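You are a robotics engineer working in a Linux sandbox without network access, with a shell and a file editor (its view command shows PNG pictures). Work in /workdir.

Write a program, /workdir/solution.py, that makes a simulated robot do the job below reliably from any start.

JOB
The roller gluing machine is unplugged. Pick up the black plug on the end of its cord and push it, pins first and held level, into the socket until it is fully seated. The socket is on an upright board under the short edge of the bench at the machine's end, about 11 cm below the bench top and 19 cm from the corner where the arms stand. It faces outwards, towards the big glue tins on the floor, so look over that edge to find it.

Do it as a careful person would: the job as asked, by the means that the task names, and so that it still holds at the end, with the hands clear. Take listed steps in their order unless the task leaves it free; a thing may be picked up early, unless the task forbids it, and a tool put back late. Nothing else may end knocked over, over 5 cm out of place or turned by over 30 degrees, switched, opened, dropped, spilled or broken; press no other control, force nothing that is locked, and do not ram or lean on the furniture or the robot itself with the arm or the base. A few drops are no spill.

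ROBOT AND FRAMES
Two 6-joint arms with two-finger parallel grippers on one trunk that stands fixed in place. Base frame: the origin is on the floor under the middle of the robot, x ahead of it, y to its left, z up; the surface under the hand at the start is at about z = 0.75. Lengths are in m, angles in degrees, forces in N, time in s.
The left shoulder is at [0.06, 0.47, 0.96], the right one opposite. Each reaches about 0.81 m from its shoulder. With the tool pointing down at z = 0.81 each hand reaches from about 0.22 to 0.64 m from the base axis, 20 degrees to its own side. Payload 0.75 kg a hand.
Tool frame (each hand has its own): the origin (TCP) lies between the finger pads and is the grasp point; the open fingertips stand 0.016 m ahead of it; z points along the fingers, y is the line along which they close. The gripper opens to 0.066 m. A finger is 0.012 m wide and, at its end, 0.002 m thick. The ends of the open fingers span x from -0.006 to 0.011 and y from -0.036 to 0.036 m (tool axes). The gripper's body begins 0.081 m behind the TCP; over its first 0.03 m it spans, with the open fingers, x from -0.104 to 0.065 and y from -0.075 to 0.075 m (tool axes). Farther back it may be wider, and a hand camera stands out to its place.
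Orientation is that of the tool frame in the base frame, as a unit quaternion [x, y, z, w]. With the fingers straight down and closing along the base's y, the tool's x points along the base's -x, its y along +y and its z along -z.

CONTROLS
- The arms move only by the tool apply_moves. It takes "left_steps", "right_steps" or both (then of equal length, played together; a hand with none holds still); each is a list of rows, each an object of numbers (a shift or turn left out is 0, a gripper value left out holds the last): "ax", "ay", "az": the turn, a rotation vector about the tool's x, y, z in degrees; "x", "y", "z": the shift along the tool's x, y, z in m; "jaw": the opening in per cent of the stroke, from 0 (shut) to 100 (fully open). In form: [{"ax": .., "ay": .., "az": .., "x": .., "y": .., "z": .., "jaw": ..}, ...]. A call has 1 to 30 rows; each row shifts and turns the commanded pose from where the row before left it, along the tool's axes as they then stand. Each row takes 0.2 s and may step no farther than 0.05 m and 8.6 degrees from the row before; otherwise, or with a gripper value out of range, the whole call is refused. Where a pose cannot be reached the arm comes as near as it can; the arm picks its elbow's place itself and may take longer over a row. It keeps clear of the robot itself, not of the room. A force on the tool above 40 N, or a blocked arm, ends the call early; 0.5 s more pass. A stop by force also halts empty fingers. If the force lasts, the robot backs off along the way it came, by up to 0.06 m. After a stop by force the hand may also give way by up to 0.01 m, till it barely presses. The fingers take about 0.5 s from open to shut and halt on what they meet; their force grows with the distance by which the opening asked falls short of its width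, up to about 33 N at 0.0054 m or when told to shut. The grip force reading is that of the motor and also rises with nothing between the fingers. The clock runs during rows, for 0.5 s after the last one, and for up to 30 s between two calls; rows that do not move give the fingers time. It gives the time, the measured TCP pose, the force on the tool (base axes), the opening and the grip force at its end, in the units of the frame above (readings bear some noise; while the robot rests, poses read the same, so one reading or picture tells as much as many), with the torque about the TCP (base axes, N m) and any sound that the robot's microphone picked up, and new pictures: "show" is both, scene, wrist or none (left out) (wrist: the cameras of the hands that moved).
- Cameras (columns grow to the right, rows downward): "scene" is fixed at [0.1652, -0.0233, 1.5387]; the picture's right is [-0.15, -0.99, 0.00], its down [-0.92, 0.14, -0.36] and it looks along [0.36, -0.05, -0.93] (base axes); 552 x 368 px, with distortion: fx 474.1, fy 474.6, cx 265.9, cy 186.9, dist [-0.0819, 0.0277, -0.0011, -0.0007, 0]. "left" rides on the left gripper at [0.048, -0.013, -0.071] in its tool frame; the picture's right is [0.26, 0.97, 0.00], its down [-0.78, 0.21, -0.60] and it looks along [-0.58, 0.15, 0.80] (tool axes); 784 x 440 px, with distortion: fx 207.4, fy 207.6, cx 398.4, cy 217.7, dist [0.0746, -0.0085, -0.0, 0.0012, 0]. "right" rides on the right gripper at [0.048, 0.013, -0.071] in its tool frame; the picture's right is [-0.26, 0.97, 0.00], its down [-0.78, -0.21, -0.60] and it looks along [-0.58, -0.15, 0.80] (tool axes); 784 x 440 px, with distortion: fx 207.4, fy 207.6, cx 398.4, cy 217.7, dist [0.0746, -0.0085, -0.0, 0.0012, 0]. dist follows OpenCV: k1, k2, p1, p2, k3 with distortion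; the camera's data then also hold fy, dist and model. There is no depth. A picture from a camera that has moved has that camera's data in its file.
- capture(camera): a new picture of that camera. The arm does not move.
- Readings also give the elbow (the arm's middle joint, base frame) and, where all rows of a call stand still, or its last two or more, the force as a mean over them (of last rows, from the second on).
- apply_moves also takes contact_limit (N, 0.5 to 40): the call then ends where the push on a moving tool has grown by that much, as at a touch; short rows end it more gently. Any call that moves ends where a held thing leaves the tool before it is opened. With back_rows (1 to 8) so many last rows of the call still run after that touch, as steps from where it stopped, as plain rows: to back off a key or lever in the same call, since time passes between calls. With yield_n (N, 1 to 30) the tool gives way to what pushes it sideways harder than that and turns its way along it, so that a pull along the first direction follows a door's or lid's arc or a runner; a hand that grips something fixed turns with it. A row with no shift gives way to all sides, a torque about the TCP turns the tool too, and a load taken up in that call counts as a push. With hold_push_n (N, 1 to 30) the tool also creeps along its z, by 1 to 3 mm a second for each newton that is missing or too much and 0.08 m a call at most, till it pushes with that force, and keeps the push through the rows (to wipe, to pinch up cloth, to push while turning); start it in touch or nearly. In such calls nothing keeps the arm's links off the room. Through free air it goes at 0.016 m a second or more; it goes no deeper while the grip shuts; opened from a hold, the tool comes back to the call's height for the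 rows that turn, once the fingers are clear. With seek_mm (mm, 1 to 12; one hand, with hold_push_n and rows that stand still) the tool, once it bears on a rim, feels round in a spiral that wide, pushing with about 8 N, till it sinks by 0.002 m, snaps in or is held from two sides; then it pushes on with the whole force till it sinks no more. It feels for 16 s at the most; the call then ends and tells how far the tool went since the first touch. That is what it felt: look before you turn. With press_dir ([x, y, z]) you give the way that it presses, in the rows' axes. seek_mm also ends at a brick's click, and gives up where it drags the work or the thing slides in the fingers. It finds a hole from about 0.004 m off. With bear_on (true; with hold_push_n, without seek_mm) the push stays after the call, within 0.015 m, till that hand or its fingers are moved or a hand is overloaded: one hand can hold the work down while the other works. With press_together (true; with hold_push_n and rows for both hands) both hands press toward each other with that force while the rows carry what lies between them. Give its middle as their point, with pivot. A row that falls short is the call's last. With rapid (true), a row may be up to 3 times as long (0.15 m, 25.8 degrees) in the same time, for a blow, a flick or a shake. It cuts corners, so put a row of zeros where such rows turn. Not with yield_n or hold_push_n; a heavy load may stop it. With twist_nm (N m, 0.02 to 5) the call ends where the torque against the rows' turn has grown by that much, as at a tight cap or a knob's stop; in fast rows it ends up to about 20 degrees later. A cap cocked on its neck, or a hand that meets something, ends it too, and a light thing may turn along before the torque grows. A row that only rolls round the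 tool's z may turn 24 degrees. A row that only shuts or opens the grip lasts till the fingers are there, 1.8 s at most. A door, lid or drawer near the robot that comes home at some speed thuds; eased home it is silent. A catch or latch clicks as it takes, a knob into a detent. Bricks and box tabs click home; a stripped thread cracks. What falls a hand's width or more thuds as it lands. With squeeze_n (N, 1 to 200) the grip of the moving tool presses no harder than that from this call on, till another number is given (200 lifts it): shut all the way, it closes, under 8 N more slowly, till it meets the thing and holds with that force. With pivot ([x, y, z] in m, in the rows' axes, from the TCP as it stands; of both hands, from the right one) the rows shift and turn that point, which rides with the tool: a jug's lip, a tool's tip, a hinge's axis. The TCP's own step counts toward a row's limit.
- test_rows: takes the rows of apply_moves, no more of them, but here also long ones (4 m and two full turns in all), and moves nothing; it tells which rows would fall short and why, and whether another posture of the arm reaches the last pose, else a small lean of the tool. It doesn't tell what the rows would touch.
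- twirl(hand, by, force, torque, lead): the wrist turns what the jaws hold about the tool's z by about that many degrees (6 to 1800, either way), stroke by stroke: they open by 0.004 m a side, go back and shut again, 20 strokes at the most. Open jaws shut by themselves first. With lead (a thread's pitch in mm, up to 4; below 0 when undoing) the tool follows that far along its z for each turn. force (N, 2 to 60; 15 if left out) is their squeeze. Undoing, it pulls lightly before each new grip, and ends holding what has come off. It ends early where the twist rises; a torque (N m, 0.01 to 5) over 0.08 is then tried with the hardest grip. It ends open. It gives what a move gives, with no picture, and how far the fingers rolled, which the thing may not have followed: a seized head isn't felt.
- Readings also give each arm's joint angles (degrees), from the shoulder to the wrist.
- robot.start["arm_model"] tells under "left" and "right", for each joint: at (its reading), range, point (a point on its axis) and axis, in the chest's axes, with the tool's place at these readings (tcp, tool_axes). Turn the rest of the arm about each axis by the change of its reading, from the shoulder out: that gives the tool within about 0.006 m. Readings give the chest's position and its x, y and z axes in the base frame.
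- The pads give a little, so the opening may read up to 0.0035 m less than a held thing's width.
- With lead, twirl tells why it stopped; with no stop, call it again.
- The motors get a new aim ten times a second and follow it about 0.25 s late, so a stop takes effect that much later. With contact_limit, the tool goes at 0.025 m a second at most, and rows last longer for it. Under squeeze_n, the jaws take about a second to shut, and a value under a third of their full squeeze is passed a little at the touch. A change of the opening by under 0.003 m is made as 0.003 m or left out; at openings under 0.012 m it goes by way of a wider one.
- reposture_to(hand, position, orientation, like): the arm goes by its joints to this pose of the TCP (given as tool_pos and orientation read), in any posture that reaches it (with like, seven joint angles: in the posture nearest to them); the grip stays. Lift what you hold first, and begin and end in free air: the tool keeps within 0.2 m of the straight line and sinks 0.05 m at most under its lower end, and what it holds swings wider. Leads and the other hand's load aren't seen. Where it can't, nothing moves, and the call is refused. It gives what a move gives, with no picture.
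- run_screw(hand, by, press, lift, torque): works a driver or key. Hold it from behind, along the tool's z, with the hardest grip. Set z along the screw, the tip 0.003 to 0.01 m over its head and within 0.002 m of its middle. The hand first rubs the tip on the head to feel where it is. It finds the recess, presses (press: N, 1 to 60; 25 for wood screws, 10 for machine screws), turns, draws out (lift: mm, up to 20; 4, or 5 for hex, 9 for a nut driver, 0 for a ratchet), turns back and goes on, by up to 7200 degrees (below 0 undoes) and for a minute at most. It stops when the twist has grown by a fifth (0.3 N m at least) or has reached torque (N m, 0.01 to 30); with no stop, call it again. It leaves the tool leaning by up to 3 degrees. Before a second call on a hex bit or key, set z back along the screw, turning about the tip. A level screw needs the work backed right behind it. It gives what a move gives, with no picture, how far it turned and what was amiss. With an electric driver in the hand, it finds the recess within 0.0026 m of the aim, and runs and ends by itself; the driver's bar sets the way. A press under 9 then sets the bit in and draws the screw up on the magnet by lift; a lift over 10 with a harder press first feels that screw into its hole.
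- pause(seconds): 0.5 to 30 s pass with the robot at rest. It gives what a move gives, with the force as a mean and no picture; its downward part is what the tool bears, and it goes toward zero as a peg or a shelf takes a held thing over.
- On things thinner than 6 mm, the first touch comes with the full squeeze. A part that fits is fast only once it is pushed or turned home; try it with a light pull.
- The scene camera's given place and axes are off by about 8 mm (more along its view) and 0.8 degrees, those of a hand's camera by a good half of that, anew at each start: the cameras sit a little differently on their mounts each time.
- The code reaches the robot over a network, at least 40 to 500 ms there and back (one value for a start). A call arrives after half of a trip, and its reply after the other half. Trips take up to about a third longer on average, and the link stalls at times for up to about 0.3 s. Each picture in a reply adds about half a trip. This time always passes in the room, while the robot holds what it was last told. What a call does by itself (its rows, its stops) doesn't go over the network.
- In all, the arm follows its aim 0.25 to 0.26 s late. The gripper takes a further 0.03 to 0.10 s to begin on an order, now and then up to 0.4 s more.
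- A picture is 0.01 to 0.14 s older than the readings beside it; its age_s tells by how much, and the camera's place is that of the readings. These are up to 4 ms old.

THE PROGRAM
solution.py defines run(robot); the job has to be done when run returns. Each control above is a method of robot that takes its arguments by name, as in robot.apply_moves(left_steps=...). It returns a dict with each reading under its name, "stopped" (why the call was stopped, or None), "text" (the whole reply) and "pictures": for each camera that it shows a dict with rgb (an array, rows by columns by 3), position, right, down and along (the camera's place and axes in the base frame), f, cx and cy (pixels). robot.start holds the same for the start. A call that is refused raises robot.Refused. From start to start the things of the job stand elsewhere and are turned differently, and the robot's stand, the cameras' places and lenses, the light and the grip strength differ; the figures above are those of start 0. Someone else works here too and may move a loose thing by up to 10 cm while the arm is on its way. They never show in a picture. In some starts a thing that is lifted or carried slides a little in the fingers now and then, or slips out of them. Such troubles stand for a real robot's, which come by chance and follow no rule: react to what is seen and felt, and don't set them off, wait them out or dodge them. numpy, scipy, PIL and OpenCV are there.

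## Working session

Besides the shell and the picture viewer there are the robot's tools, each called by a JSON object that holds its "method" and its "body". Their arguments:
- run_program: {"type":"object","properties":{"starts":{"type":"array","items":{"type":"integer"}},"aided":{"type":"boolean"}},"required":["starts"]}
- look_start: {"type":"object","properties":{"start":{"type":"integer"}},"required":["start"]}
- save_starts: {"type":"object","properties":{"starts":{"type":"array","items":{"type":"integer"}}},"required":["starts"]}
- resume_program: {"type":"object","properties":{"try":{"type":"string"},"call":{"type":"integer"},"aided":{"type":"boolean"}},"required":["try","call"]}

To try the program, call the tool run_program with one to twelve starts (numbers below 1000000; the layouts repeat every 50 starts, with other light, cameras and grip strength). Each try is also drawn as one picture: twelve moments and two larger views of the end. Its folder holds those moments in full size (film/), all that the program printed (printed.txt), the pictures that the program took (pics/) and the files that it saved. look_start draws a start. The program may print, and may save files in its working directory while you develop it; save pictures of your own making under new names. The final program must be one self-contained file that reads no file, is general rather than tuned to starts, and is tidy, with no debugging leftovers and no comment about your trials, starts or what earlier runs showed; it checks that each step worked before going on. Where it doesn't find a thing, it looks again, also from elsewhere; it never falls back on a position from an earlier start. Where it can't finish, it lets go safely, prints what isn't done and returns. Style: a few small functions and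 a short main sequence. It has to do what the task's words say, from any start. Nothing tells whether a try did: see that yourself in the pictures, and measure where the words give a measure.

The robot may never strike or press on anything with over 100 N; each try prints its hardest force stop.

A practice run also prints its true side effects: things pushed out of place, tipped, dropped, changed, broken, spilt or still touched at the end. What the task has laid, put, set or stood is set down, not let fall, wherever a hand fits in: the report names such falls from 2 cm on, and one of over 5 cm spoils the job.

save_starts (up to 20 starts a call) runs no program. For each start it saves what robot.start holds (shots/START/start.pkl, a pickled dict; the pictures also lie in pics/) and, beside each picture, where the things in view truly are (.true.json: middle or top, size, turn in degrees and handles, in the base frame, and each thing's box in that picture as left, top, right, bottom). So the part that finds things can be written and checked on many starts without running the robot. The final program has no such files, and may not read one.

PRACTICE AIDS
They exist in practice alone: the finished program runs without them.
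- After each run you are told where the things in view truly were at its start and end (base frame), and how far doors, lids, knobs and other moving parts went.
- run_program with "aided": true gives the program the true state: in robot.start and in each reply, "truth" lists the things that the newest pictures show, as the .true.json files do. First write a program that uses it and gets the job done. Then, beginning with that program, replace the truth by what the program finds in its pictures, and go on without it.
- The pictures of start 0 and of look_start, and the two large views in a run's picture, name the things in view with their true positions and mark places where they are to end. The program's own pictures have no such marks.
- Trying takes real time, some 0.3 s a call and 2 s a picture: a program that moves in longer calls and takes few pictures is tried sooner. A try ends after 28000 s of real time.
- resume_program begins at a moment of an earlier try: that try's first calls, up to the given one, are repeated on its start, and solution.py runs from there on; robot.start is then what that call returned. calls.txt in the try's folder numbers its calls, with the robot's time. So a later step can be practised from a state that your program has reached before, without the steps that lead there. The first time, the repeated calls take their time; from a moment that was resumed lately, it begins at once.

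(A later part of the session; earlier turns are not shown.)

{"method": "run_program", "body": {"starts": [33,34,37,30], "aided": true}}

```text
start 33: the program ran to its end; ended at 314 s after 146 calls; force stops 1, the hardest at 40 N; side effects: none; picture: runs/044_start33/film.png
truly, at the start (base frame, m): roller gluing machine plug middle [0.407, -0.079, 0.771], turned 175.0 degrees; socket middle [0.53, -0.002, 0.64], turned -180.0 degrees
truly, at the end (base frame, m): roller gluing machine plug middle [0.514, -0.092, 0.769], turned 179.0 degrees; socket middle [0.53, -0.002, 0.64], turned -180.0 degrees; white work tray middle [0.665, -0.385, 0.765], turned 90.0 degrees; batch card middle [0.652, -0.57, 0.759], turned 99.0 degrees; glued block of batch cards middle [0.648, -0.575, 0.755], turned 92.0 degrees
Once more: the plug left the right hand.
Once more: the plug had to be stood up first.
Once more: the plug was not found.
Once more: the plug is not where it should be.
Once more: the plug is not where it should be.
The plug is not seated: the plug is not where it should be.

start 34: the program ran to its end; ended at 175 s after 103 calls; force stops 0; side effects: none; picture: runs/044_start34/film.png
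truly, at the start (base frame, m): roller gluing machine plug middle [0.436, -0.042, 0.771], turned -11.0 degrees; socket middle [0.48, -0.002, 0.64], turned -180.0 degrees; wooden mallet middle [0.744, -0.316, 0.804], turned 151.0 degrees; tangle of rubber bands middle [0.665, -0.12, 0.769], turned 105.0 degrees
truly, at the end (base frame, m): roller gluing machine plug middle [0.48, 0.012, 0.64], turned 0.0 degrees; socket middle [0.48, -0.002, 0.64], turned -180.0 degrees; roller gluing machine cord middle [0.675, -0.019, 0.556]; white work tray middle [0.615, -0.385, 0.765], turned 90.0 degrees; batch card middle [0.602, -0.57, 0.759], turned 99.0 degrees; glued block of batch cards middle [0.598, -0.575, 0.755], turned 92.0 degrees; wooden mallet middle [0.744, -0.316, 0.804], turned 151.0 degrees; rubber band tin middle [0.716, -0.195, 0.769], turned 105.0 degrees; rubber stamp middle [0.595, -0.7, 0.79], turned 90.0 degrees
Once more: the plug had to be stood up first.
The plug is seated in the socket.

start 37: the program ran to its end; ended at 141 s after 79 calls; force stops 0; side effects: none; picture: runs/044_start37/film.png
truly, at the start (base frame, m): roller gluing machine plug middle [0.582, -0.006, 0.771], turned 119.0 degrees; socket middle [0.53, 0.048, 0.64], turned -180.0 degrees; wooden mallet middle [0.795, -0.266, 0.804], turned 151.0 degrees; white work tray middle [0.665, -0.335, 0.765], turned 90.0 degrees; tangle of rubber bands middle [0.715, -0.07, 0.769], turned 105.0 degrees; tangle of rubber bands middle [0.737, -0.153, 0.769], turned 105.0 degrees; tangle of rubber bands middle [0.759, -0.234, 0.769], turned 105.0 degrees
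truly, at the end (base frame, m): roller gluing machine plug middle [0.53, 0.063, 0.64], turned -1.0 degrees; socket middle [0.53, 0.048, 0.64], turned -180.0 degrees; tangle of rubber bands middle [0.715, -0.07, 0.769], turned 105.0 degrees; roller gluing machine cord middle [0.755, 0.035, 0.572]; tangle of rubber bands middle [0.773, -0.055, 0.769], turned 105.0 degrees; batch card middle [0.652, -0.52, 0.759], turned 99.0 degrees; glued block of batch cards middle [0.648, -0.525, 0.755], turned 92.0 degrees; rubber band tin middle [0.766, -0.144, 0.769], turned 105.0 degrees; wooden mallet middle [0.795, -0.266, 0.804], turned 151.0 degrees; rubber stamp middle [0.645, -0.65, 0.79], turned 90.0 degrees; white work tray middle [0.665, -0.335, 0.765], turned 90.0 degrees
The plug is seated in the socket.

start 30: the program ran to its end; ended at 197 s after 117 calls; force stops 0; side effects: none; picture: runs/044_start30/film.png
truly, at the start (base frame, m): roller gluing machine plug middle [0.395, -0.012, 0.766], turned -153.0 degrees; socket middle [0.48, -0.002, 0.64], turned -180.0 degrees; wooden mallet middle [0.744, -0.316, 0.804], turned 151.0 degrees; white work tray middle [0.615, -0.385, 0.765], turned 90.0 degrees; tangle of rubber bands middle [0.687, -0.204, 0.769], turned 105.0 degrees; tangle of rubber bands middle [0.665, -0.12, 0.769], turned 105.0 degrees; tangle of rubber bands middle [0.709, -0.285, 0.769], turned 105.0 degrees; rubber band tin middle [0.716, -0.195, 0.769], turned 105.0 degrees; tangle of rubber bands middle [0.745, -0.187, 0.769], turned 105.0 degrees; tangle of rubber bands middle [0.723, -0.105, 0.769], turned 105.0 degrees; tangle of rubber bands middle [0.767, -0.269, 0.769], turned 105.0 degrees; glue pot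 lid middle [0.77, -0.409, 0.834], turned 90.0 degrees; yellow glue pot middle [0.77, -0.409, 0.793], turned 90.0 degrees; yellow pull ring middle [0.721, -0.459, 0.752], turned 98.0 degrees; batch card middle [0.602, -0.57, 0.759], turned 99.0 degrees; glued block of batch cards middle [0.598, -0.575, 0.755], turned 92.0 degrees
truly, at the end (base frame, m): roller gluing machine plug middle [0.48, 0.012, 0.64], turned 0.0 degrees; socket middle [0.48, -0.002, 0.64], turned -180.0 degrees; roller gluing machine cord middle [0.671, 0.002, 0.576]; tangle of rubber bands middle [0.665, -0.12, 0.769], turned 105.0 degrees; tangle of rubber bands middle [0.723, -0.105, 0.769], turned 105.0 degrees; white work tray middle [0.615, -0.385, 0.765], turned 90.0 degrees; batch card middle [0.602, -0.57, 0.759], turned 99.0 degrees; glued block of batch cards middle [0.598, -0.575, 0.755], turned 92.0 degrees; tangle of rubber bands middle [0.687, -0.204, 0.769], turned 105.0 degrees; wooden mallet middle [0.744, -0.316, 0.804], turned 151.0 degrees; rubber band tin middle [0.716, -0.195, 0.769], turned 105.0 degrees; rubber stamp middle [0.595, -0.7, 0.79], turned 90.0 degrees; tangle of rubber bands middle [0.745, -0.187, 0.769], turned 105.0 degrees
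Once more: the plug had to be stood up first.
The plug is seated in the socket.
```

```bash
cd /workdir && cat > dev/picks.sh <<'E'
for s in "$@"; do echo == $s; grep "^grip\|plug_on_bench\|hover>follow\|pick_up>\|set_down\|TROUBLE\|stand" runs/$s/debug.txt | grep -v " tips " | sed 's/fetch_and_start>//; s/>reach>lead_to//; s/lag.*w\([0-9]\)/w\1/; s/{.*//; s/ d \[.*s)//; s/  */ /g' | cut -c1-150; done
E
sh dev/picks.sh 044_start33 | head -75; sh dev/picks.sh 044_start37
```

```text
== 044_start33
c4 t8 #4 find_plug>plug_on_bench plug 0.72 at [408.9 -65.4 778.6] [175.7 7.4 1.1] T[407. -79. 771.] y175.0 t4
c6 t13 #6 find_plug>plug_on_bench plug 0.81 at [408.3 -77.7 782.3] [171.4 2.9 -0.6] T[407. -79. 771.] y175.0 t4
c6 t13 #7 find_plug>plug_on_bench plug 0.81 at [408.2 -77.7 782.5] [171.1 3.7 -1. ] T[407. -79. 771.] y175.0 t4
grip [-3.3 9.2 9.1] [ 0.2 -0.5 -0.8] [ 37.3 40.7 86.7 37.6 48.9 -70.7] [ 31.5 47.1 66.1 32.9 61.8 -88.2] True
 c7 pick_up right p[428.5 -73.7 902.2] q[ 37.3 28.5 87. 37.5 49. -70.5] w66.0 F[-13.2 -9.5 0.2] 
 c8 pick_up>hover>go right p[411.8 -86.6 843.7] q[ 37.3 35.1 85.7 34.8 53.8 -65.9] w66.0 F[-11.4 -8.6 1.8] 
c9 t21 #9 pick_up>hover>follow plug 0.86 at [406. -78.2 780.4] [172.1 3.7 -0.7] T[407. -79. 771.] y175.0 t4
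 c10 pick_up>hover>go right p[409.7 -86.5 811.7] q[ 37.5 38.4 86.5 36.2 50.9 -69.5] w66.0 F[2.6 1.3 5.9] 
c11 t24 #11 pick_up>hover>follow plug 0.79 at [406.2 -77.9 780.5] [172.2 4.2 -0.2] T[407. -79. 771.] y175.0 t4
 c12 pick_up>go right p[407.7 -86.2 789.9] q[ 37.8 40.7 86.9 36.9 48.5 -70.8] w66.0 F[1.6 0. 5. ] 
 c13 pick_up>take>grip right p[407.3 -85.9 788.6] q[ 37.9 40.8 87. 37. 48.3 -70.9] w37.4 F[-3.4 -3.5 5.7] 
 c14 pick_up>go right p[405.5 -87. 823.7] q[ 37.9 36.7 86.8 34.8 52.2 -67.5] w37.0 F[ 1.3 1.3 -10. ] 
 !! 15 pick_up>drive stopped in row 4 (right hand): the held thing left the tool; the commanded pose is now the measured one None []
 c15 pick_up right p[467.2 -81.6 872.7] q[ 34. 38.8 73.4 33.7 58.7 -80.3] w0.0 F[5.4 4.8 1.2] 
TROUBLE the plug left the right hand
c28 t56 #16 find_plug>plug_on_bench plug 0.74 at [429.4 8.1 775.8] [177.6 39.5 1.1] T[426. -12. 766.] y179.0 t45
c30 t62 #18 find_plug>plug_on_bench plug 0.47 at [429.7 -2.3 772.7] [-165.5 30.2 1.9] T[426. -12. 766.] y179.0 t45
c30 t62 #19 find_plug>plug_on_bench plug 0.55 at [ 661.4 -193.6 781.8] [44. 29.3 25.2] T[426. -12. 766.] y179.0 t45
c30 t62 #20 find_plug>plug_on_bench plug 0.45 at [422.7 -4.6 783.3] [-10.8 -41.3 -8.8] T[426. -12. 766.] y179.0 t45
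c32 t68 #22 find_plug>plug_on_bench plug 0.66 at [434.5 -4.9 778.6] [ -8.9 -41.6 -3.8] T[426. -12. 766.] y179.0 t45
grip [ 0. -5.2 7.4] [ 0. 0.7 -0.7] [ 51.5 60.6 42.5 -0.7 72.5 -32.1] [ 31. 38.1 100.4 103.4 32.9 -129.7] False
 c33 pick_up right p[448.9 13.6 914. ] q[ 51.5 49. 42.1 -1. 72.9 -31.5] w65.8 F[-17.3 -21.2 -3.2] 
 c34 pick_up>hover>go right p[436.7 -2.2 838.9] q[ 51.5 57.7 38.5 -1.1 78.9 -31.9] w65.8 F[-12.4 -14.8 1.3] 
c35 t74 #24 pick_up>hover>follow plug 0.64 at [426.3 -2.2 771.6] [ -3.8 -44.6 0.8] T[426. -12. 766.] y179.0 t45
c35 t74 #25 pick_up>hover>follow plug 0.65 at [426.3 -2.3 771.9] [ -3.4 -45.3 1.3] T[426. -12. 766.] y179.0 t45
 c36 pick_up>hover>go right p[427.8 -2. 800.1] q[ 51.7 64.6 32.2 0.3 83. -33.7] w65.8 F[-16.7 -22.3 2.5] 
c37 t78 #27 pick_up>hover>follow plug 0.69 at [426.2 -2.9 772.4] [ -5.7 -44.2 -0.7] T[426. -12. 766.] y179.0 t45
 c38 pick_up>go right p[429.8 1.5 789.9] q[ 52. 65.2 32.9 -0.3 80.5 -32.9] w65.8 F[3.5 2.7 5.3] 
 c39 pick_up>go right p[428.7 0.4 782.5] q[ 52.1 65.2 34.2 -0.5 79.2 -32.8] w65.8 F[14.3 17.4 -1.8] 
 c40 pick_up>go right p[427.7 0.1 782. ] q[ 52.1 65.3 34.2 -0.6 79.4 -32.7] w65.8 F[-2. -3.2 -3.5] 
 c41 pick_up>go right p[428.8 -1.3 781.8] q[ 51.9 65.3 34.3 -0.4 79.5 -32.8] w65.8 F[-4. -4. -4.6] 
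 c42 pick_up>go right p[429.8 -1.8 781.9] q[ 51.8 65.4 34.1 -0.4 79.6 -32.7] w65.8 F[17.6 23.1 -6.3] 
 c43 pick_up>take>grip right p[428.8 -2.8 780.7] q[ 51.8 65. 35.1 -0.4 79.1 -32.7] w35.2 F[ 6.9 9.8 -1.8] 
 c44 pick_up>go right p[429.9 -4. 818.1] q[ 51.8 62.7 32.4 -0.7 84.2 -32.7] w35.2 F[ 1.2 1.6 -9. ] 
 c45 pick_up right p[496.1 -87.3 891.8] q[ 31. 31. 100.9 103.1 32.2 -129.4] w35.0 F[14.2 9.2 -9.5] 
 c46 pick_up right p[487.5 -94.6 828.4] q[ 30.8 37.3 101.1 103.6 32.1 -129.9] w35.0 F[-1.6 -0.8 3.6] 
TROUBLE the plug had to be stood up first
 c53 clear_hands>set_down right p[497.6 -88.7 894.5] q[ 30.8 30.7 101.2 104.3 32.2 -130.6] w35.0 F[14.6 7.8 -8.7] 
 c54 clear_hands>set_down>go right p[485.2 -95.4 785.3] q[ 30.9 43.3 100.3 110.7 33.5 -138.2] w35.0 F[-9.5 -5. 6.9] 
c61 t125 #32 find_plug>plug_on_bench plug 0.66 at [527.4 -82.2 773.6] [165.4 3.7 -0.2] T[514. -92. 769.] y179.0 t65
c63 t130 #34 find_plug>plug_on_bench plug 0.47 at [ 498.9 -104.3 799.7] [145.4 23.8 28.7] T[514. -92. 769.] y179.0 t65
c63 t130 #35 find_plug>plug_on_bench plug 0.41 at [521.3 -92.7 767.7] [159.2 9.2 12.3] T[514. -92. 769.] y179.0 t65
c65 t135 #37 find_plug>plug_on_bench plug 0.44 at [534.5 -91.8 761. ] [-169.4 -41.3 -7.3] T[514. -92. 769.] y179.0 t65
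c65 t135 #38 find_plug>plug_on_bench plug 0.36 at [527.5 -80.8 737.5] [162.4 2.7 -1.5] T[514. -92. 769.] y179.0 t65
c67 t139 #40 find_plug>plug_on_bench plug 0.54 at [ 523.7 -101.2 761.5] [-179.8 33.6 1.1] T[514. -92. 769.] y179.0 t65
c67 t139 #41 find_plug>plug_on_bench plug 0.40 at [518.2 -93.3 761. ] [166.8 6.5 -1.5] T[514. -92. 769.] y179.0 t65
c69 t143 #43 find_plug>plug_on_bench plug 0.60 at [ 664.9 -187.9 789.7] [96.7 31. 1.9] T[514. -92. 769.] y179.0 t65
c69 t143 #44 find_plug>plug_on_bench plug 0.49 at [508.5 -95.3 787.6] [146.5 27.9 27.5] T[514. -92. 769.] y179.0 t65
c69 t143 #45 find_plug>plug_on_bench plug 0.47 at [532. -88.1 768.1] [166.2 3. 9.2] T[514. -92. 769.] y179.0 t65
TROUBLE the plug was not found
c82 t172 #50 find_plug>plug_on_bench plug 0.67 at [527.4 -82.2 774. ] [165.3 4. -0.2] T[514. -92. 769.] y179.0 t65
c84 t177 #52 find_plug>plug_on_bench plug 0.49 at [ 497.6 -104.4 800.5] [144.9 24.2 28.9] T[514. -92. 769.] y179.0 t65
c84 t177 #53 find_plug>plug_on_bench plug 0.41 at [523. -92.2 765. ] [159.8 8.2 12.8] T[514. -92. 769.] y179.0 t65
c86 t182 #55 find_plug>plug_on_bench plug 0.44 at [508.6 -90.3 767.8] [-114.2 -50.8 3.7] T[514. -92. 769.] y179.0 t65
c86 t182 #56 find_plug>plug_on_bench plug 0.33 at [527.5 -80.4 738. ] [164.9 2.4 -3.1] T[514. -92. 769.] y179.0 t65
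c88 t186 #58 find_plug>plug_on_bench plug 0.63 at [530.8 -99.3 774.7] [-138.6 -41.6 2. ] T[514. -92. 769.] y179.0 t65
c88 t186 #59 find_plug>plug_on_bench plug 0.39 at [526.2 -89.7 755.9] [167.4 5.8 0.4] T[514. -92. 769.] y179.0 t65
grip [3.3 7. 9.7] [-0.2 0. -1. ] [23.8 64.3 48.1 46.4 72. 60.8] [ 41.3 54.5 46.3 0. 79.2 116.3] True
 c89 pick_up right p[ 558.3 -102. 899.1] q[23.7 52.3 48.4 46. 72.1 60.6] w66.0 F[-24.7 -9.8 -0.1] 
 c90 pick_up>hover>go right p[ 544.6 -103.5 869.7] q[23.9 55.1 48.5 46. 74.6 62.5] w66.0 F[-2. 2. 26.8] 
c91 t194 #61 pick_up>hover>follow plug 0.27 at [523.4 -91.9 758.3] [-139.3 -41.5 2. ] T[514. -92. 769.] y179.0 t65
c91 t194 #62 pick_up>hover>follow plug 0.45 at [520.6 -95.8 779.5] [-100.1 -53.8 30.3] T[514. -92. 769.] y179.0 t65
TROUBLE the plug is not where it should be
c104 t221 #67 find_plug>plug_on_bench plug 0.66 at [527.4 -82.2 773.6] [165.3 3.4 -0.3] T[514. -92. 769.] y179.0 t65
c106 t226 #69 find_plug>plug_on_bench plug 0.51 at [ 499. -104.4 798.7] [146. 23. 28.6] T[514. -92. 769.] y179.0 t65
c106 t226 #70 find_plug>plug_on_bench plug 0.41 at [521.6 -92.8 767.2] [159.1 8.6 12.4] T[514. -92. 769.] y179.0 t65
c108 t230 #72 find_plug>plug_on_bench plug 0.42 at [548.5 -88.6 732.7] [96.4 26.9 34.1] T[514. -92. 769.] y179.0 t65
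c108 t230 #73 find_plug>plug_on_bench plug 0.38 at [538.2 -76.6 724.4] [163.6 4.5 -1.5] T[514. -92. 769.] y179.0 t65
c110 t235 #75 find_plug>plug_on_bench plug 0.61 at [ 526.7 -101.2 777.3] [-139.1 -42.2 1.6] T[514. -92. 769.] y179.0 t65
c110 t235 #76 find_plug>plug_on_bench plug 0.39 at [539.8 -83.5 743.5] [166.2 12.6 1.1] T[514. -92. 769.] y179.0 t65
grip [3.3 7. 9.7] [-0.2 0. -1. ] [23.6 63. 50.5 46.9 71.6 60.3] [ 41.3 54.5 46.3 0. 79.2 116.3] True
 c111 pick_up right p[ 553.8 -105.7 899.1] q[23.4 51.3 50.6 46.6 72.1 60.1] w66.0 F[-24. -10.2 1. ] 
 c112 pick_up>hover>go right p[ 540.5 -107.1 870.1] q[23.7 54.2 50.2 46.2 74.9 62.9] w66.0 F[-13.3 -5.3 25.8] 
c113 t243 #78 pick_up>hover>follow plug 0.27 at [522.9 -91.7 756.2] [-139.1 -42.1 1.3] T[514. -92. 769.] y179.0 t65
== 044_start37
c4 t8 #4 find_plug>plug_on_bench plug 0.71 at [572.1 -8.2 779. ] [119.6 19.2 1.7] T[582. -6. 771.] y119.0 t1
c6 t15 #6 find_plug>plug_on_bench plug 0.70 at [579. -9.7 781.3] [113.8 2.4 -1.8] T[582. -6. 771.] y119.0 t1
c6 t15 #7 find_plug>plug_on_bench plug 0.60 at [ 652.9 -139.1 775.3] [34.5 23.3 33. ] T[582. -6. 771.] y119.0 t1
c6 t15 #8 find_plug>plug_on_bench plug 0.70 at [577.5 -11. 783.5] [115.2 5.3 -5.1] T[582. -6. 771.] y119.0 t1
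grip [0. 9.4 9.4] [ 0. -0.5 -0.9] [42.5 68.7 28.8 -3.5 57.5 20.2] [ 36.3 51.9 56.7 31.4 63.4 -81.1] True
 c7 pick_up right p[586. -4.5 938.1] q[42.2 57.2 27.8 -2.8 58.6 19.5] w66.0 F[-19.9 -18.7 -1.2] 
 c8 pick_up>hover>go right p[568.3 -15.3 841.9] q[42.6 65.6 25.7 -3.2 63.9 19.6] w66.0 F[-17.2 -16.2 1.2] 
c9 t26 #10 pick_up>hover>follow plug 0.82 at [579.1 -8.4 779.9] [114.8 2.2 -5.7] T[582. -6. 771.] y119.0 t1
 c10 pick_up>hover>go right p[570.7 -13.4 802.6] q[42.7 65.7 33.8 -3.9 53.6 20.6] w66.0 F[28.2 24.5 -6. ] 
c11 t29 #12 pick_up>hover>follow plug 0.77 at [583.1 -12.7 779.7] [115.2 2.2 -7.1] T[582. -6. 771.] y119.0 t1
 c12 pick_up>go right p[575.1 -15.6 793.5] q[41.9 65.3 36.7 -2.5 49.4 19.9] w66.0 F[27.8 24.8 -6.8] 
 c13 pick_up>go right p[574.6 -15.6 788.4] q[41.9 65.3 37.7 -2.3 48.2 19.6] w66.0 F[6.4 5.6 3.2] 
 c14 pick_up>go right p[573.5 -18. 784.8] q[41.8 65.5 37.9 -2.4 48.5 19.9] w66.0 F[-18. -16.2 3.7] 
 c15 pick_up>go right p[575.5 -17.9 788.8] q[41.8 65.8 36.4 -2.4 49.8 19.9] w66.0 F[-23.8 -21.7 3.9] 
 c16 pick_up>take>grip right p[575.9 -18.1 788.9] q[41.7 66. 35.9 -2.1 50.2 19.6] w35.0 F[-16.1 -13.5 2.9] 
 c17 pick_up>go right p[577. -18.8 825.1] q[41.6 64.1 32.7 -2.1 55.8 19.5] w35.0 F[ 0.1 0.8 -8.4] 
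 c18 pick_up right p[498.3 -39. 898.9] q[ 36. 45.6 56. 30.7 63.2 -80.7] w35.0 F[21.3 16.5 -2.6] 
 c19 pick_up right p[480.1 -42.8 826.2] q[ 36.6 51.9 57.3 31.2 63. -80.8] w35.0 F[-7.2 -7.2 1.6] 
```

```bash
cd /workdir && wc -l src/*.py && cat src/a_geometry.py src/b_vision.py
```

```text
  109 src/a_geometry.py
  166 src/b_vision.py
  191 src/c_arm.py
  415 src/d_job.py
   51 src/z_debug.py
  932 total
"""Plugs the roller gluing machine in.

The left hand's camera finds the socket under the bench's edge. The right hand picks the plug up by its body and
holds it out. The left hand takes it by the cord's boot, steers the pins into the holes by sight, lets go, and
pushes on the plug's back till it clicks home.
"""
import itertools

import cv2
import numpy as np
from scipy.optimize import least_squares
from scipy.spatial.transform import Rotation

MM = 0.001


# ---------------------------------------------------------------- poses (4 x 4 matrices)

def pose(axes=np.eye(3), origin=(0, 0, 0)):
    return np.vstack([np.column_stack([axes, origin]), [0, 0, 0, 1]])


def shift(x=0, y=0, z=0):
    return pose(origin=(x, y, z))


def turn(x=0, y=0, z=0):
    return pose(Rotation.from_rotvec((x, y, z), degrees=True).as_matrix())


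def aim(z, x):
    """The turn whose z axis is z and whose x axis is nearest to x."""
    z, y = unit(z), unit(np.cross(z, x))
    return pose(np.column_stack([np.cross(y, z), y, z]))


def unit(v):
    return np.asarray(v) / (np.linalg.norm(v, axis=-1, keepdims=True) + 1e-12)


def inv(a):
    return np.linalg.inv(a)


def carry(a, points):
    return np.asarray(points) @ a[:3, :3].T + a[:3, 3]


def between(a, b):
    """The shift and the turn (degrees) that lead from a to b, in a's axes."""
    d = inv(a) @ b
    return np.r_[d[:3, 3], Rotation.from_matrix(d[:3, :3]).as_rotvec(degrees=True)]


def moved(a, by):
    return a @ shift(*by[:3]) @ turn(*by[3:])


def heading(a):
    return np.degrees(np.arctan2(a[1, 0], a[0, 0]))


# ---------------------------------------------------------------- shapes (convex parts, as points)

def rounded(corners, radius):
    k = np.arange(150) + 0.5
    z, angle = 1 - k / 75, 2.39996 * k
    ball = np.column_stack([np.sqrt(1 - z * z) * np.cos(angle), np.sqrt(1 - z * z) * np.sin(angle), z])
    return (np.array(corners, float)[:, None] + radius * ball).reshape(-1, 3) * MM


def block(x, y, z, radius):
    return rounded(list(itertools.product(*[(a + radius, b - radius) for a, b in (x, y, z)])), radius)


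def ring(centre, radius, axis):
    angle = np.linspace(0, 2 * np.pi, 24, endpoint=False)
    circle = radius * np.column_stack([np.cos(angle), np.sin(angle), 0 * angle])
    return (np.roll(circle, axis + 1, 1) + centre) * MM


def fingers(width, front, back):
    """The two wedges of a gripper between two depths (mm) along the tool's z."""
    tip, root = np.array([-2.2, 7.9, 0.35, 2.0]), np.array([-17.7, 17.6, 4.35, 20.4])
    cuts = [(tip + (root - tip) * (16 - z) / 46, z) for z in (front, back)]
    return [np.array([(x, side * (width / 2 / MM + y), z) for cut, z in cuts for x in cut[:2] for y in cut[2:]]) * MM
            for side in (1, -1)]


def finger_shape(width, back):
    """The fingers' outline from their tips to a depth (mm) along the tool's z."""
    return [(part, 1) for part in fingers(width, 16, back)] + [(part, None) for part in fingers(width, back + 1, -60)]


# A shape lists its parts with a weight for their outlines: above 0 for a dark part, below 0 for a bright one,
# None for a part that only hides others.
# The plug's origin is the middle of its body, its pins point along -z and its cord along -y.
# The socket's origin is the middle of its face, and its z points out of the face.
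BODY = block((-18, 18), (-20, 20), (-12, 12), 6)
BOOT = np.vstack([ring((0, y, 0), 5.5, 1) for y in (-18, -35.5)])
PINS = [rounded([(x, 0, -12), (x, 0, -28.7)], 2.3) for x in (-9.5, 9.5)]
PLUG = [(BODY, 1), (BOOT, 1)]
SOCKET = [(block((-42, 42), (-42, 42), (-9.5, 0), 3), -0.5)] + [(ring((x, 0, 0.4), 2.65, 2), 3) for x in (-9.5, 9.5)]
PIN_TIPS, GRIPPED = shift(z=-0.031), shift(y=-0.027)
HAND = block((-110, 75), (-85, 85), (-230, 20), 5)
HAND_CORNERS = np.array([(x, side * y, z) for side in (1, -1) for x, y, z in
                         ((22, 75, -81), (-22, 75, -81), (65, 25, -67), (-104, 25, -95))]) * MM
BENCH = 0.75
LYING = BENCH + 0.025        # the height of the plug's middle on the bench


# ---------------------------------------------------------------- seeing

GLARE = 0.35        # pixels by which the bright side of an edge spreads over the dark one


def best(fits):
    return max(fits, key=lambda fit: fit[0], default=(0, None))


class View:
    """A picture, the camera that took it, and the fitting of outlines to its edges."""

    def __init__(self, picture, place=None):
        axes = np.column_stack([picture[k] for k in ("right", "down", "along")])
        self.place = pose(axes, picture["position"]) if place is None else place
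        self.lens = np.array([[picture["f"], 0, picture["cx"]], [0, picture["fy"], picture["cy"]], [0, 0, 1]])
        self.dist = np.array(picture["dist"], float)
        self.rgb = np.asarray(picture["rgb"], np.float32)
        self.grey = self.rgb @ np.float32([0.45, 0.45, 0.1])
        self.level = cv2.GaussianBlur(self.grey, (0, 0), 5) + 15
        self.size = np.array(self.grey.shape[::-1])
        self.hidden = np.zeros(self.grey.shape, np.uint8)

    def pixels(self, points):
        p = carry(inv(self.place), points)
        xy = p[:, :2] / np.maximum(p[:, 2:], 0.2 * np.linalg.norm(p, axis=1, keepdims=True))
        r2 = np.minimum((xy * xy).sum(1, keepdims=True), 4)
        xy = xy * (1 + self.dist[0] * r2 + self.dist[1] * r2 * r2) + r2 * self.dist[3:1:-1] \
            + 2 * xy * (xy @ self.dist[3:1:-1])[:, None]
        return xy * self.lens.diagonal()[:2] + self.lens[:2, 2]

    def rays(self, pixels):
        xy = cv2.undistortPoints(np.float64(pixels).reshape(-1, 1, 2), self.lens, self.dist)[:, 0]
        return np.column_stack([xy, np.ones(len(xy))]) @ self.place[:3, :3].T

    def cover(self, parts, margin=0):
        mask = np.zeros(self.grey.shape, np.uint8)
        for part in parts:
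            hull = np.int32(np.round(cv2.convexHull(np.float32(self.pixels(part)))))
            cv2.fillConvexPoly(mask, hull, 1)
            if margin:
                cv2.polylines(mask, [hull], True, 1, 2 * margin)
        return mask

    def outline(self, shape, at):
        """Points on the shape's outline (own frame), their outward normals in the picture, and their signs."""
        found, hulls = [], []
        for part, sign in shape:
            uv = self.pixels(carry(at, part))
            k = cv2.convexHull(np.float32(uv), returnPoints=False)[:, 0]
            hulls.append(uv[k])
            if sign is not None:
                k = np.r_[k, k[0]]
                run = np.r_[0, np.cumsum(np.linalg.norm(np.diff(uv[k], axis=0), axis=1))]
                s = np.arange(0, run[-1], 2.0)
                on, ahead, behind = (np.column_stack([np.interp((s + d) % run[-1], run, c)
                                                      for c in np.column_stack([uv[k], part[k]]).T])
                                     for d in (0, 1, -1))
                normal = unit((ahead - behind)[:, 1::-1] * (1, -1))
                found.append(np.column_stack([on, normal, np.full(len(s), sign), np.full(len(s), len(hulls) - 1)]))
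        found = np.vstack(found)
        found = found[np.all((found[:, :2] > 3) & (found[:, :2] < self.size - 4), axis=1)]
        for i, hull in enumerate(hulls):
            sides = unit((np.roll(hull, -1, 0) - hull)[:, ::-1] * (1, -1))
            outside = (found[:, :2] @ sides.T - (hull * sides).sum(1)).max(1) > 1.5
            found = found[outside | (found[:, 8] == i) | (found[:, 7] * (shape[i][1] or 0) < 0)]
        found = found[self.hidden[np.int32(found[:, 1]), np.int32(found[:, 0])] == 0]
        return found[:, 2:5], found[:, 5:7], found[:, 7]

    def slopes(self, blur):
        soft = cv2.GaussianBlur(self.grey, (0, 0), blur)
        return np.dstack(np.gradient(soft)[::-1]) * (blur + 0.7) / self.level[..., None]

    @staticmethod
    def edges(slopes, uv, normal, sign):
        """How strongly the picture brightens outwards (sign 1), darkens (-1) or does either (0) at uv[point, k]."""
        rise = (cv2.remap(slopes, np.float32(uv), None, cv2.INTER_LINEAR) * normal[:, None]).sum(2)
        return rise * np.sign(sign)[:, None]

    def search(self, shape, guesses, reach, keep=4):
        """Slides each guess across the picture by up to reach pixels; gives the best poses."""
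        slopes, ranked = self.slopes(1.8), []
        steps = np.array(list(itertools.product(np.arange(-reach, reach + 1, 2.0), repeat=2)))
        for at in guesses:
            points, normal, sign = (a[::2] for a in self.outline(shape, at))
            if len(points) > 8:
                uv = self.pixels(carry(at, points))[:, None] + steps
                score = np.abs(sign) @ np.tanh(self.edges(slopes, uv, normal, sign) / 0.15) / (np.abs(sign).sum() + 8)
                here = self.pixels([at[:3, 3]])[0]
                rays = unit(self.rays([here, here + steps[score.argmax()]]))
                slide = (rays[1] - rays[0]) * np.linalg.norm(at[:3, 3] - self.place[:3, 3])
                ranked.append((score.max(), shift(*slide) @ at))
        return [at for _, at in sorted(ranked, key=lambda r: -r[0])[:keep]]

    def fit(self, shape, at, prior, doubt, widths=(3, 3, 2, 2, 1.5, 1.5, 1, 1)):
        """Draws the outline on to the edges, held to prior with the doubt (m, degrees); gives a score and the pose."""
        slopes, across = self.slopes(0.7), np.arange(-8, 8.1, 0.25)
        stiffness, tiny = np.diag(1 / np.square(doubt)), np.array([1e-5] * 3 + [1e-2] * 3)
        for width in widths:
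            points, normal, sign = self.outline(shape, at)
            if len(points) < 10:
                return 0, at
            uv = self.pixels(carry(at, points))
            outward = (across - GLARE * np.sign(sign)[:, None])[..., None] * normal[:, None]
            edge = np.maximum(self.edges(slopes, uv[:, None] + outward, normal, sign), 0)
            peak, inner = np.zeros_like(edge), edge[:, 1:-1]
            peak[:, 1:-1] = np.tanh(inner / 0.12) ** 2 * (inner > edge[:, :-2]) * (inner >= edge[:, 2:])
            jac = np.column_stack([((self.pixels(carry(moved(at, d), points)) - uv) * normal).sum(1)
                                   for d in np.diag(tiny)]) / tiny
            step = np.zeros(6)
            for _ in range(4):
                like = peak * np.exp(-0.5 * ((across - (jac @ step)[:, None]) / width) ** 2)
                like *= np.abs(sign)[:, None] / (like.sum(1, keepdims=True) + 0.25)
                weight = like.sum(1)[:, None] / (4 * width ** 2)
                step = np.linalg.solve(jac.T @ (weight * jac) + stiffness,
                                       jac.T @ (like @ across) / (4 * width ** 2) + stiffness @ between(at, prior))
            at = moved(at, step)
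        agree = (np.sqrt(peak) * np.exp(-0.5 * (across - (jac @ step)[:, None]) ** 2)).max(1)
        return np.abs(sign) @ agree / (np.abs(sign).sum() + 10), at

    def find(self, shape, guess, spread, doubt, turns=(np.eye(4),)):
        """The best fit within spread (m) of the guess, tried with each of the turns: its score and its pose."""
        sight = guess[:3, 3] - self.place[:3, 3]
        far = np.linalg.norm(sight)
        depths = 0.03 * np.arange(-int(spread / far / 0.03), int(spread / far / 0.03) + 1)
        guesses = [shift(*sight * depth) @ guess @ other for depth in depths for other in turns]
        starts = self.search(shape, guesses, 2 * np.ceil(0.6 * spread / far * self.lens[0, 0]), keep=6)
        return best([(0, guess)] + [self.fit(shape, at, at, [spread] * 3 + list(doubt)) for at in starts])

    def from_above(self, low, high, level):
        """A map of the level plane between two corners, 2 mm a pixel: its points and how wood-like each looks."""
        x, y = np.meshgrid(np.arange(low[0], high[0], 2 * MM), np.arange(low[1], high[1], 2 * MM))
        points = np.dstack([x, y, np.full(x.shape, level)])
        uv = np.float32(self.pixels(points.reshape(-1, 3)).reshape(*x.shape, 2))
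        logs = np.log(cv2.GaussianBlur(self.rgb, (0, 0), 0.8) + 12)
        woody = np.minimum(logs[..., 1], np.log(180)) + 2 * (logs[..., 0] - logs[..., 2])
        woody[self.hidden > 0] = np.nan
        return points, cv2.remap(np.float32(woody), uv, None, cv2.INTER_NEAREST, borderValue=np.nan)


def dark_spots(view, corner):
    """Places on the bench where a dark, plug-sized thing has bare wood round it, the likeliest first."""
    points, woody = view.from_above(corner + (-0.08, -0.42), corner + (0.46, 0.08), LYING)

    def round_about(radius):
        angles = np.linspace(0, 2 * np.pi, 24, endpoint=False)
        steps = np.int32(np.round(radius * np.column_stack([np.cos(angles), np.sin(angles)])))
        return np.sort([np.roll(woody, step, (0, 1)) for step in steps], axis=0)

    score = np.nan_to_num(round_about(21)[7] - np.maximum(round_about(6)[20], round_about(2)[20]))
    score[np.isnan(round_about(21)[17] + round_about(12)[23])] = 0
    score = cv2.GaussianBlur(score, (0, 0), 2)
    peaks = (score == cv2.dilate(score, np.ones((31, 31)))) & (score > 0.4)
    peaks[:35], peaks[-35:], peaks[:, :35], peaks[:, -35:] = (False,) * 4
    return points[peaks][np.argsort(-score[peaks])]


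def clutter_round(view, spot):
    """Marks what differs from the bare wood round a spot on the bench."""
    logs = np.log(cv2.medianBlur(np.uint8(view.rgb), 13) + 12.0)
    logs -= np.median(logs[view.cover([spot + ring((0, 0, 0), 60, 2)]) > 0], axis=0)
    differs = (np.abs(logs).max(2) > 0.5) | (np.ptp(logs, axis=2) > 0.14)
    differs[view.cover([spot + ring((0, 0, 0), 40, 2)]) > 0] = False
    return cv2.dilate(np.uint8(differs), np.ones((21, 21)))
```

```bash
cd /workdir && cat src/c_arm.py src/z_debug.py build.sh
```

```text
# ---------------------------------------------------------------- moving

STIFFNESS = np.array([2.8, 3.2, 4.0, 1.5, 2.0, 1.0])    # N m for each degree that a joint is off its aim
SAG = np.array([0.1, 0.9, -0.15, 0, 0.25, 0])           # degrees by which a joint rests beyond its aim
FRICTION = np.array([0.25, 1.35, 0.35, 0, 0.4, 0])      # degrees of aim that pass before a bending joint follows
JOINTS = [0, 1, 3, 4, 5, 6]
STRETCHED = 50


class Chain:
    """The kinematics of one arm."""

    def __init__(self, start, side):
        model = start["arm_model"][side]
        chest = pose(np.transpose(start["chest axes"]), start["chest position"])
        self.zero = np.array(model["at"])[JOINTS]
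        self.low, self.high = np.array(model["range"])[JOINTS].T
        self.axes = unit(np.array(model["axis"])[JOINTS] @ chest[:3, :3].T)
        self.points = carry(chest, model["point"])[JOINTS]
        self.end = chest @ pose(Rotation.from_matrix(np.transpose(model["tool_axes"])).as_matrix(), model["tcp"])

    def forward(self, joints):
        """The tool's pose and the Jacobian."""
        link, axes, points = np.eye(4), [], []
        spins = Rotation.from_rotvec(self.axes * (joints - self.zero)[:, None], degrees=True).as_matrix()
        for axis, point, spin in zip(self.axes, self.points, spins):
            axes.append(link[:3, :3] @ axis)
            points.append(carry(link, point))
            link = link @ pose(spin, point - spin @ point)
        tool = link @ self.end
        return tool, np.vstack([np.cross(axes, tool[:3, 3] - points).T, np.transpose(axes)])

    def solve(self, goal, joints):
        """The joints near the given ones that put the tool at goal, or None."""
        for _ in range(60):
            tool, jac = self.forward(joints)
            miss = np.r_[goal[:3, 3] - tool[:3, 3], Rotation.from_matrix(goal[:3, :3] @ tool[:3, :3].T).as_rotvec()]
            if np.abs(miss).max() < 1e-5:
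                return joints
            step = np.degrees(np.linalg.solve(jac.T @ jac + 1e-5 * np.eye(6), jac.T @ miss))
            joints = joints + step * min(1, 20 / np.abs(step).max())
            joints[2] = max(joints[2], 3)
        return None

    def postures(self, goal):
        """All elbow-up postures for goal within the joints' ranges."""
        heading = np.degrees(np.arctan2(*(goal[:3, 3] - self.points[0])[1::-1]))
        here = np.degrees(np.arctan2(*(self.end[:3, 3] - self.points[0])[1::-1]))
        first = self.solve(goal, np.array([self.zero[0] + self.axes[0, 2] * (heading - here), 40, 70, 0, 50, 0]))
        if first is None:
            return []
        both = [first, first * (1, 1, 1, 1, -1, 1) + (0, 0, 0, 180, 0, 180)]
        both = [(joints + 180) % 360 - 180 for joints in both]
        return [joints for joints in both if np.all((self.low < joints) & (joints < self.high))]


class Trouble(Exception):
    """A step did not work."""


def insist(worked, otherwise):
    if not worked:
        raise Trouble(otherwise)


class Arm(Chain):
    """One arm: moves planned in its joints, with their friction allowed for, and its hand's camera."""

    def __init__(self, robot, side):
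        super().__init__(robot.start, side)
        self.robot, self.side = robot, side
        self.lead = np.array([FRICTION, -FRICTION]) - SAG
        self.mount, self.mount_score, self.brightest = None, 0, robot.start["pictures"][side]["rgb"]
        self.held, self.taken_at, self.other, self.clicked = None, None, None, False
        self.halt(robot.start)

    def note(self, reply):
        self.reply = reply
        axes = Rotation.from_quat(reply[self.side + "_orientation"]).as_matrix()
        self.tool = pose(axes, reply[self.side + "_tool_pos"])
        self.width = reply[self.side + "_width"]
        angles = np.array(reply[self.side + "_joint angles"], float)[JOINTS]
        joints = self.solve(self.tool, angles)
        self.joints = angles if joints is None else joints

    def halt(self, reply):
        """At the start and after a stop of either arm, the rows count from where the tool stands."""
        self.note(reply)
        self.sent = self.joints

    def nearest(self, goal, held, joints, damping=0.1):
        """The joints near the given ones that bring what the tool holds nearest to goal, its place before its turn."""
        def misses(trial):
            miss = between(goal, self.forward(trial)[0] @ held)
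            return np.r_[3 * miss[:3] / MM, miss[3:], damping * (trial - joints)]

        low, high = self.low + 0.4, np.clip(joints, self.high - 0.05 - np.maximum(self.lead[0], 0.2), self.high) + 1e-6
        return least_squares(misses, np.clip(joints, low, high), bounds=(low, high), xtol=1e-6).x

    def drive(self, aims, jaw=None, rest=0, stride=0.04, **options):
        """Leads the joints' aims straight to new ones; tells whether the move ran to its end."""
        aims = np.clip(aims, self.low + 0.05, self.high - 0.05)
        for count in itertools.count(1):
            path = [self.forward(joints)[0] for joints in np.linspace(self.sent, aims, count + 1)]
            steps = np.array([between(a, b) for a, b in zip(path, path[1:])])
            if np.all(np.linalg.norm(steps.reshape(-1, 2, 3), axis=2) < (stride, 7.5)):
                break
        rows = [dict(zip(("x", "y", "z", "ax", "ay", "az"), map(float, step))) for step in steps] + [{}] * rest
        if jaw is not None:
            rows[0]["jaw"] = jaw
        for part in np.array_split(rows, (len(rows) + 29) // 30):
            self.note(self.robot.apply_moves(**{self.side + "_steps": list(part)}, **options))
            self.clicked |= "snap" in str(self.reply.get("heard"))
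            if self.reply["stopped"]:
                self.other.halt(self.reply)
            if self.reply["stopped"] or "out of reach" in self.reply["text"]:
                self.halt(self.reply)
                return False
        self.sent = aims
        return True

    def lead_to(self, joints, **options):
        """One move to these joints, aiming past them by what each joint is known to lag."""
        before, miss = self.joints, joints - self.joints
        there = np.abs(miss) < np.minimum(FRICTION, 0.08)
        done = self.drive(np.where(there, self.sent, joints + np.where(miss > 0, *self.lead)), **options)
        lag = np.clip(self.sent - self.joints, -2 * FRICTION - SAG, 2 * FRICTION - SAG)
        for lead, way in zip(self.lead, (1, -1)) if done else ():
            followed = way * (self.joints - before) > 0.1
            learnt = np.where(followed, (lead + lag) / 2, way * np.maximum(way * lead, way * lag))
            lead[:] = np.where(way * miss > 0.08, learnt, lead)
        return done

    def reach(self, joints, within=1.0, **options):
        """Moves to these joints and, given a tolerance (m), corrects till the tool rests that near.
        With the elbow nearly straight, friction alone can read as a blow, so it goes on there while it gains ground."""
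        off = np.inf
        for _ in range(5):
            done = self.lead_to(joints, **options)
            before, off = off, np.linalg.norm(between(self.tool, self.forward(joints)[0])[:3])
            if off < within if done else self.joints[2] > STRETCHED or off > before - 0.001:
                break
        return done or off < 0.004

    def go(self, goal, held=np.eye(4), near=None, damping=0.1, **options):
        """Moves what the tool holds to goal, in the posture that it has or in one near the given joints."""
        return self.reach(self.nearest(goal, held, self.joints if near is None else near, damping), **options)

    def press(self, goal, held, force):
        """Aims the joints so that what the tool holds, held up short of goal, pushes with the force (N, base axes)."""
        joints = self.nearest(goal, held, self.joints, 0.5)
        tool, jac = self.forward(joints)
        torques = jac.T @ np.r_[force, np.cross(tool[:3, :3] @ held[:3, 3], force)]
        onward = self.nearest(shift(*0.005 * unit(force)) @ goal, held, joints, 0.5) - joints
        return self.drive(joints + np.where(onward > -0.02, *self.lead) + torques / STIFFNESS, rest=2)

    def relax(self):
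        return self.drive(self.joints - SAG, rest=1)

    def grip(self, jaw):
        self.drive(self.sent, jaw=jaw, rest=2)
        self.held = None

    def take(self, held, narrowest, widest):
        """Shuts the fingers on a thing at this pose in the tool's frame; tells whether they met it."""
        self.grip(0)
        if narrowest < self.width < widest:
            self.held, self.taken_at, self.clicked = held, self.joints, False
        return self.holds()

    def holds(self):
        return self.held is not None and self.width > 0.006

    def look(self, calibrate=False):
        """A picture from the hand. The open fingertips show how the camera really sits on the hand;
        each pixel's brightest value over all such pictures sets them off against a light ground."""
        self.drive(self.sent, show="wrist")
        picture = self.reply["pictures"][self.side]
        view = View(picture)
        if calibrate:
            self.brightest = np.maximum(self.brightest, picture["rgb"])
            tips = View({**picture, "rgb": self.brightest})
            score, seen = tips.find(finger_shape(self.width, -20), self.tool, 0.018, (0.3, 0.3, 0.3))
            if score > self.mount_score:
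                self.mount, self.mount_score = inv(seen) @ view.place, score
        if self.mount is not None:
            view.place = self.tool @ self.mount
        view.hidden = view.cover([carry(self.tool, part) for part in fingers(self.width, 16, -60)], 3)
        return view


# ======== DEBUG (not part of the final program)
import pickle, sys, time, traceback
np.set_printoptions(precision=1, suppress=True, linewidth=220)
_F = open('debug.txt', 'w')
def _p(*a): print(*a, file=_F, flush=True)
LOG = []; STATE = dict(calls=0, truth={}, n=0, t=0)
def _ypr(T): return np.round(Rotation.from_matrix(T[:3,:3]).as_euler('ZXY',degrees=True),1)
def _tr():
    t = STATE['truth'].get('roller gluing machine plug')
    return '' if t is None else f"T{np.round(np.array(t['centre'])*1000)} y{t['yaw']} t{t['tilt']}"
def _depth():
    t, s = STATE['truth'].get('roller gluing machine plug'), STATE['truth'].get('socket')
    return '' if not (t and s) else f"T{(t['centre'][1]-s['centre'][1])*1000-33:.0f}/{t['tilt']}"
def _checkpoint(arm, *more):
    pickle.dump(dict(call=STATE['calls'], arm={k: v for k, v in vars(arm).items() if k not in ('robot', 'reply')}, more=more), open(f"ckpt{STATE['calls']}.pkl", 'wb'))
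class _Spy:
    def __init__(s, robot):
        s._r = robot; s.start = robot.start; s.Refused = robot.Refused; s._see(robot.start)
    def _see(s, r):
        STATE['t'] = r.get('time_s') or STATE['t']
        for t in r.get('truth') or []: STATE['truth'][t['name']] = t
    def __getattr__(s, name):
        def f(**k):
            r = getattr(s._r, name)(**k); STATE['calls'] += 1; s._see(r); STATE['reply'] = r
            if r['stopped'] or 'out of reach' in r['text'] or r.get('heard'):
                _p('  !!', STATE['calls'], _who(), r['stopped'], r.get('heard'), [l[:150] for l in r['text'].split('\n') if 'reach' in l])
            return r
        return f
def _who():
    return '>'.join(f.name for f in traceback.extract_stack() if f.filename == traceback.extract_stack()[-1].filename and f.name not in ('run','_run','f','_who','_find','_drive','_look','<listcomp>','<genexpr>'))
_find0, _drive0, _look0, _run = View.find, Arm.drive, Arm.look, run
def _find(self, shape, guess, *a, **k):
    t0 = time.process_time(); score, at = _find0(self, shape, guess, *a, **k)
    name = 'socket' if shape[0][0] is SOCKET[0][0] else 'plug' if shape[0][0] is BODY else 'tips'
    d = between(guess, at) * ([1000] * 3 + [1] * 3)
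    _p(f"c{STATE['calls']} t{STATE['t']:.0f} #{len(LOG)} {_who()} {name} {score:.2f} at {at[:3,3]*1000} {_ypr(at)} d {d} ({time.process_time()-t0:.1f}s)", _tr() if name == 'plug' else '')
    LOG.append(dict(name=name, who=_who(), picture=self._pic, place=self.place.copy(), hidden=np.packbits(self.hidden > 0), shape=shape, guess=guess, args=(a, k), at=at, score=score, call=STATE['calls'], truth=dict(STATE['truth']), reply={k: v for k, v in STATE['reply'].items() if k != 'pictures'}))
    return score, at
_init0 = View.__init__
def _init(self, picture, *a): _init0(self, picture, *a); self._pic = picture
def _drive(self, aims, **k):
    ok = _drive0(self, aims, **k); r = self.reply
    if k.get("show") is None: _p(f"  c{STATE['calls']} {_who()} {self.side} p{self.tool[:3,3]*1000} q{self.joints} lag{self.sent-self.joints} w{self.width*1000:.1f} F{np.array(r.get(self.side+'_mean force') or r[self.side+'_force'])}", k or '')
    return ok
View.find, Arm.drive, View.__init__ = _find, _drive, _init
def run(robot):
    try: _run(_Spy(robot))
    except Exception: _p(traceback.format_exc()); print(traceback.format_exc()[-300:])
    pickle.dump(LOG, open('log.pkl', 'wb'))
#!/bin/sh
cd /workdir; cat src/a_geometry.py src/b_vision.py src/c_arm.py src/d_job.py > solution.py
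if [ "$1" = final ]; then sed -i '/^ *_p(/d' solution.py; cp solution.py /tmp/sol.py; else cat src/z_debug.py >> solution.py; fi
python -c "import ast;ast.parse(open('solution.py').read())"
```

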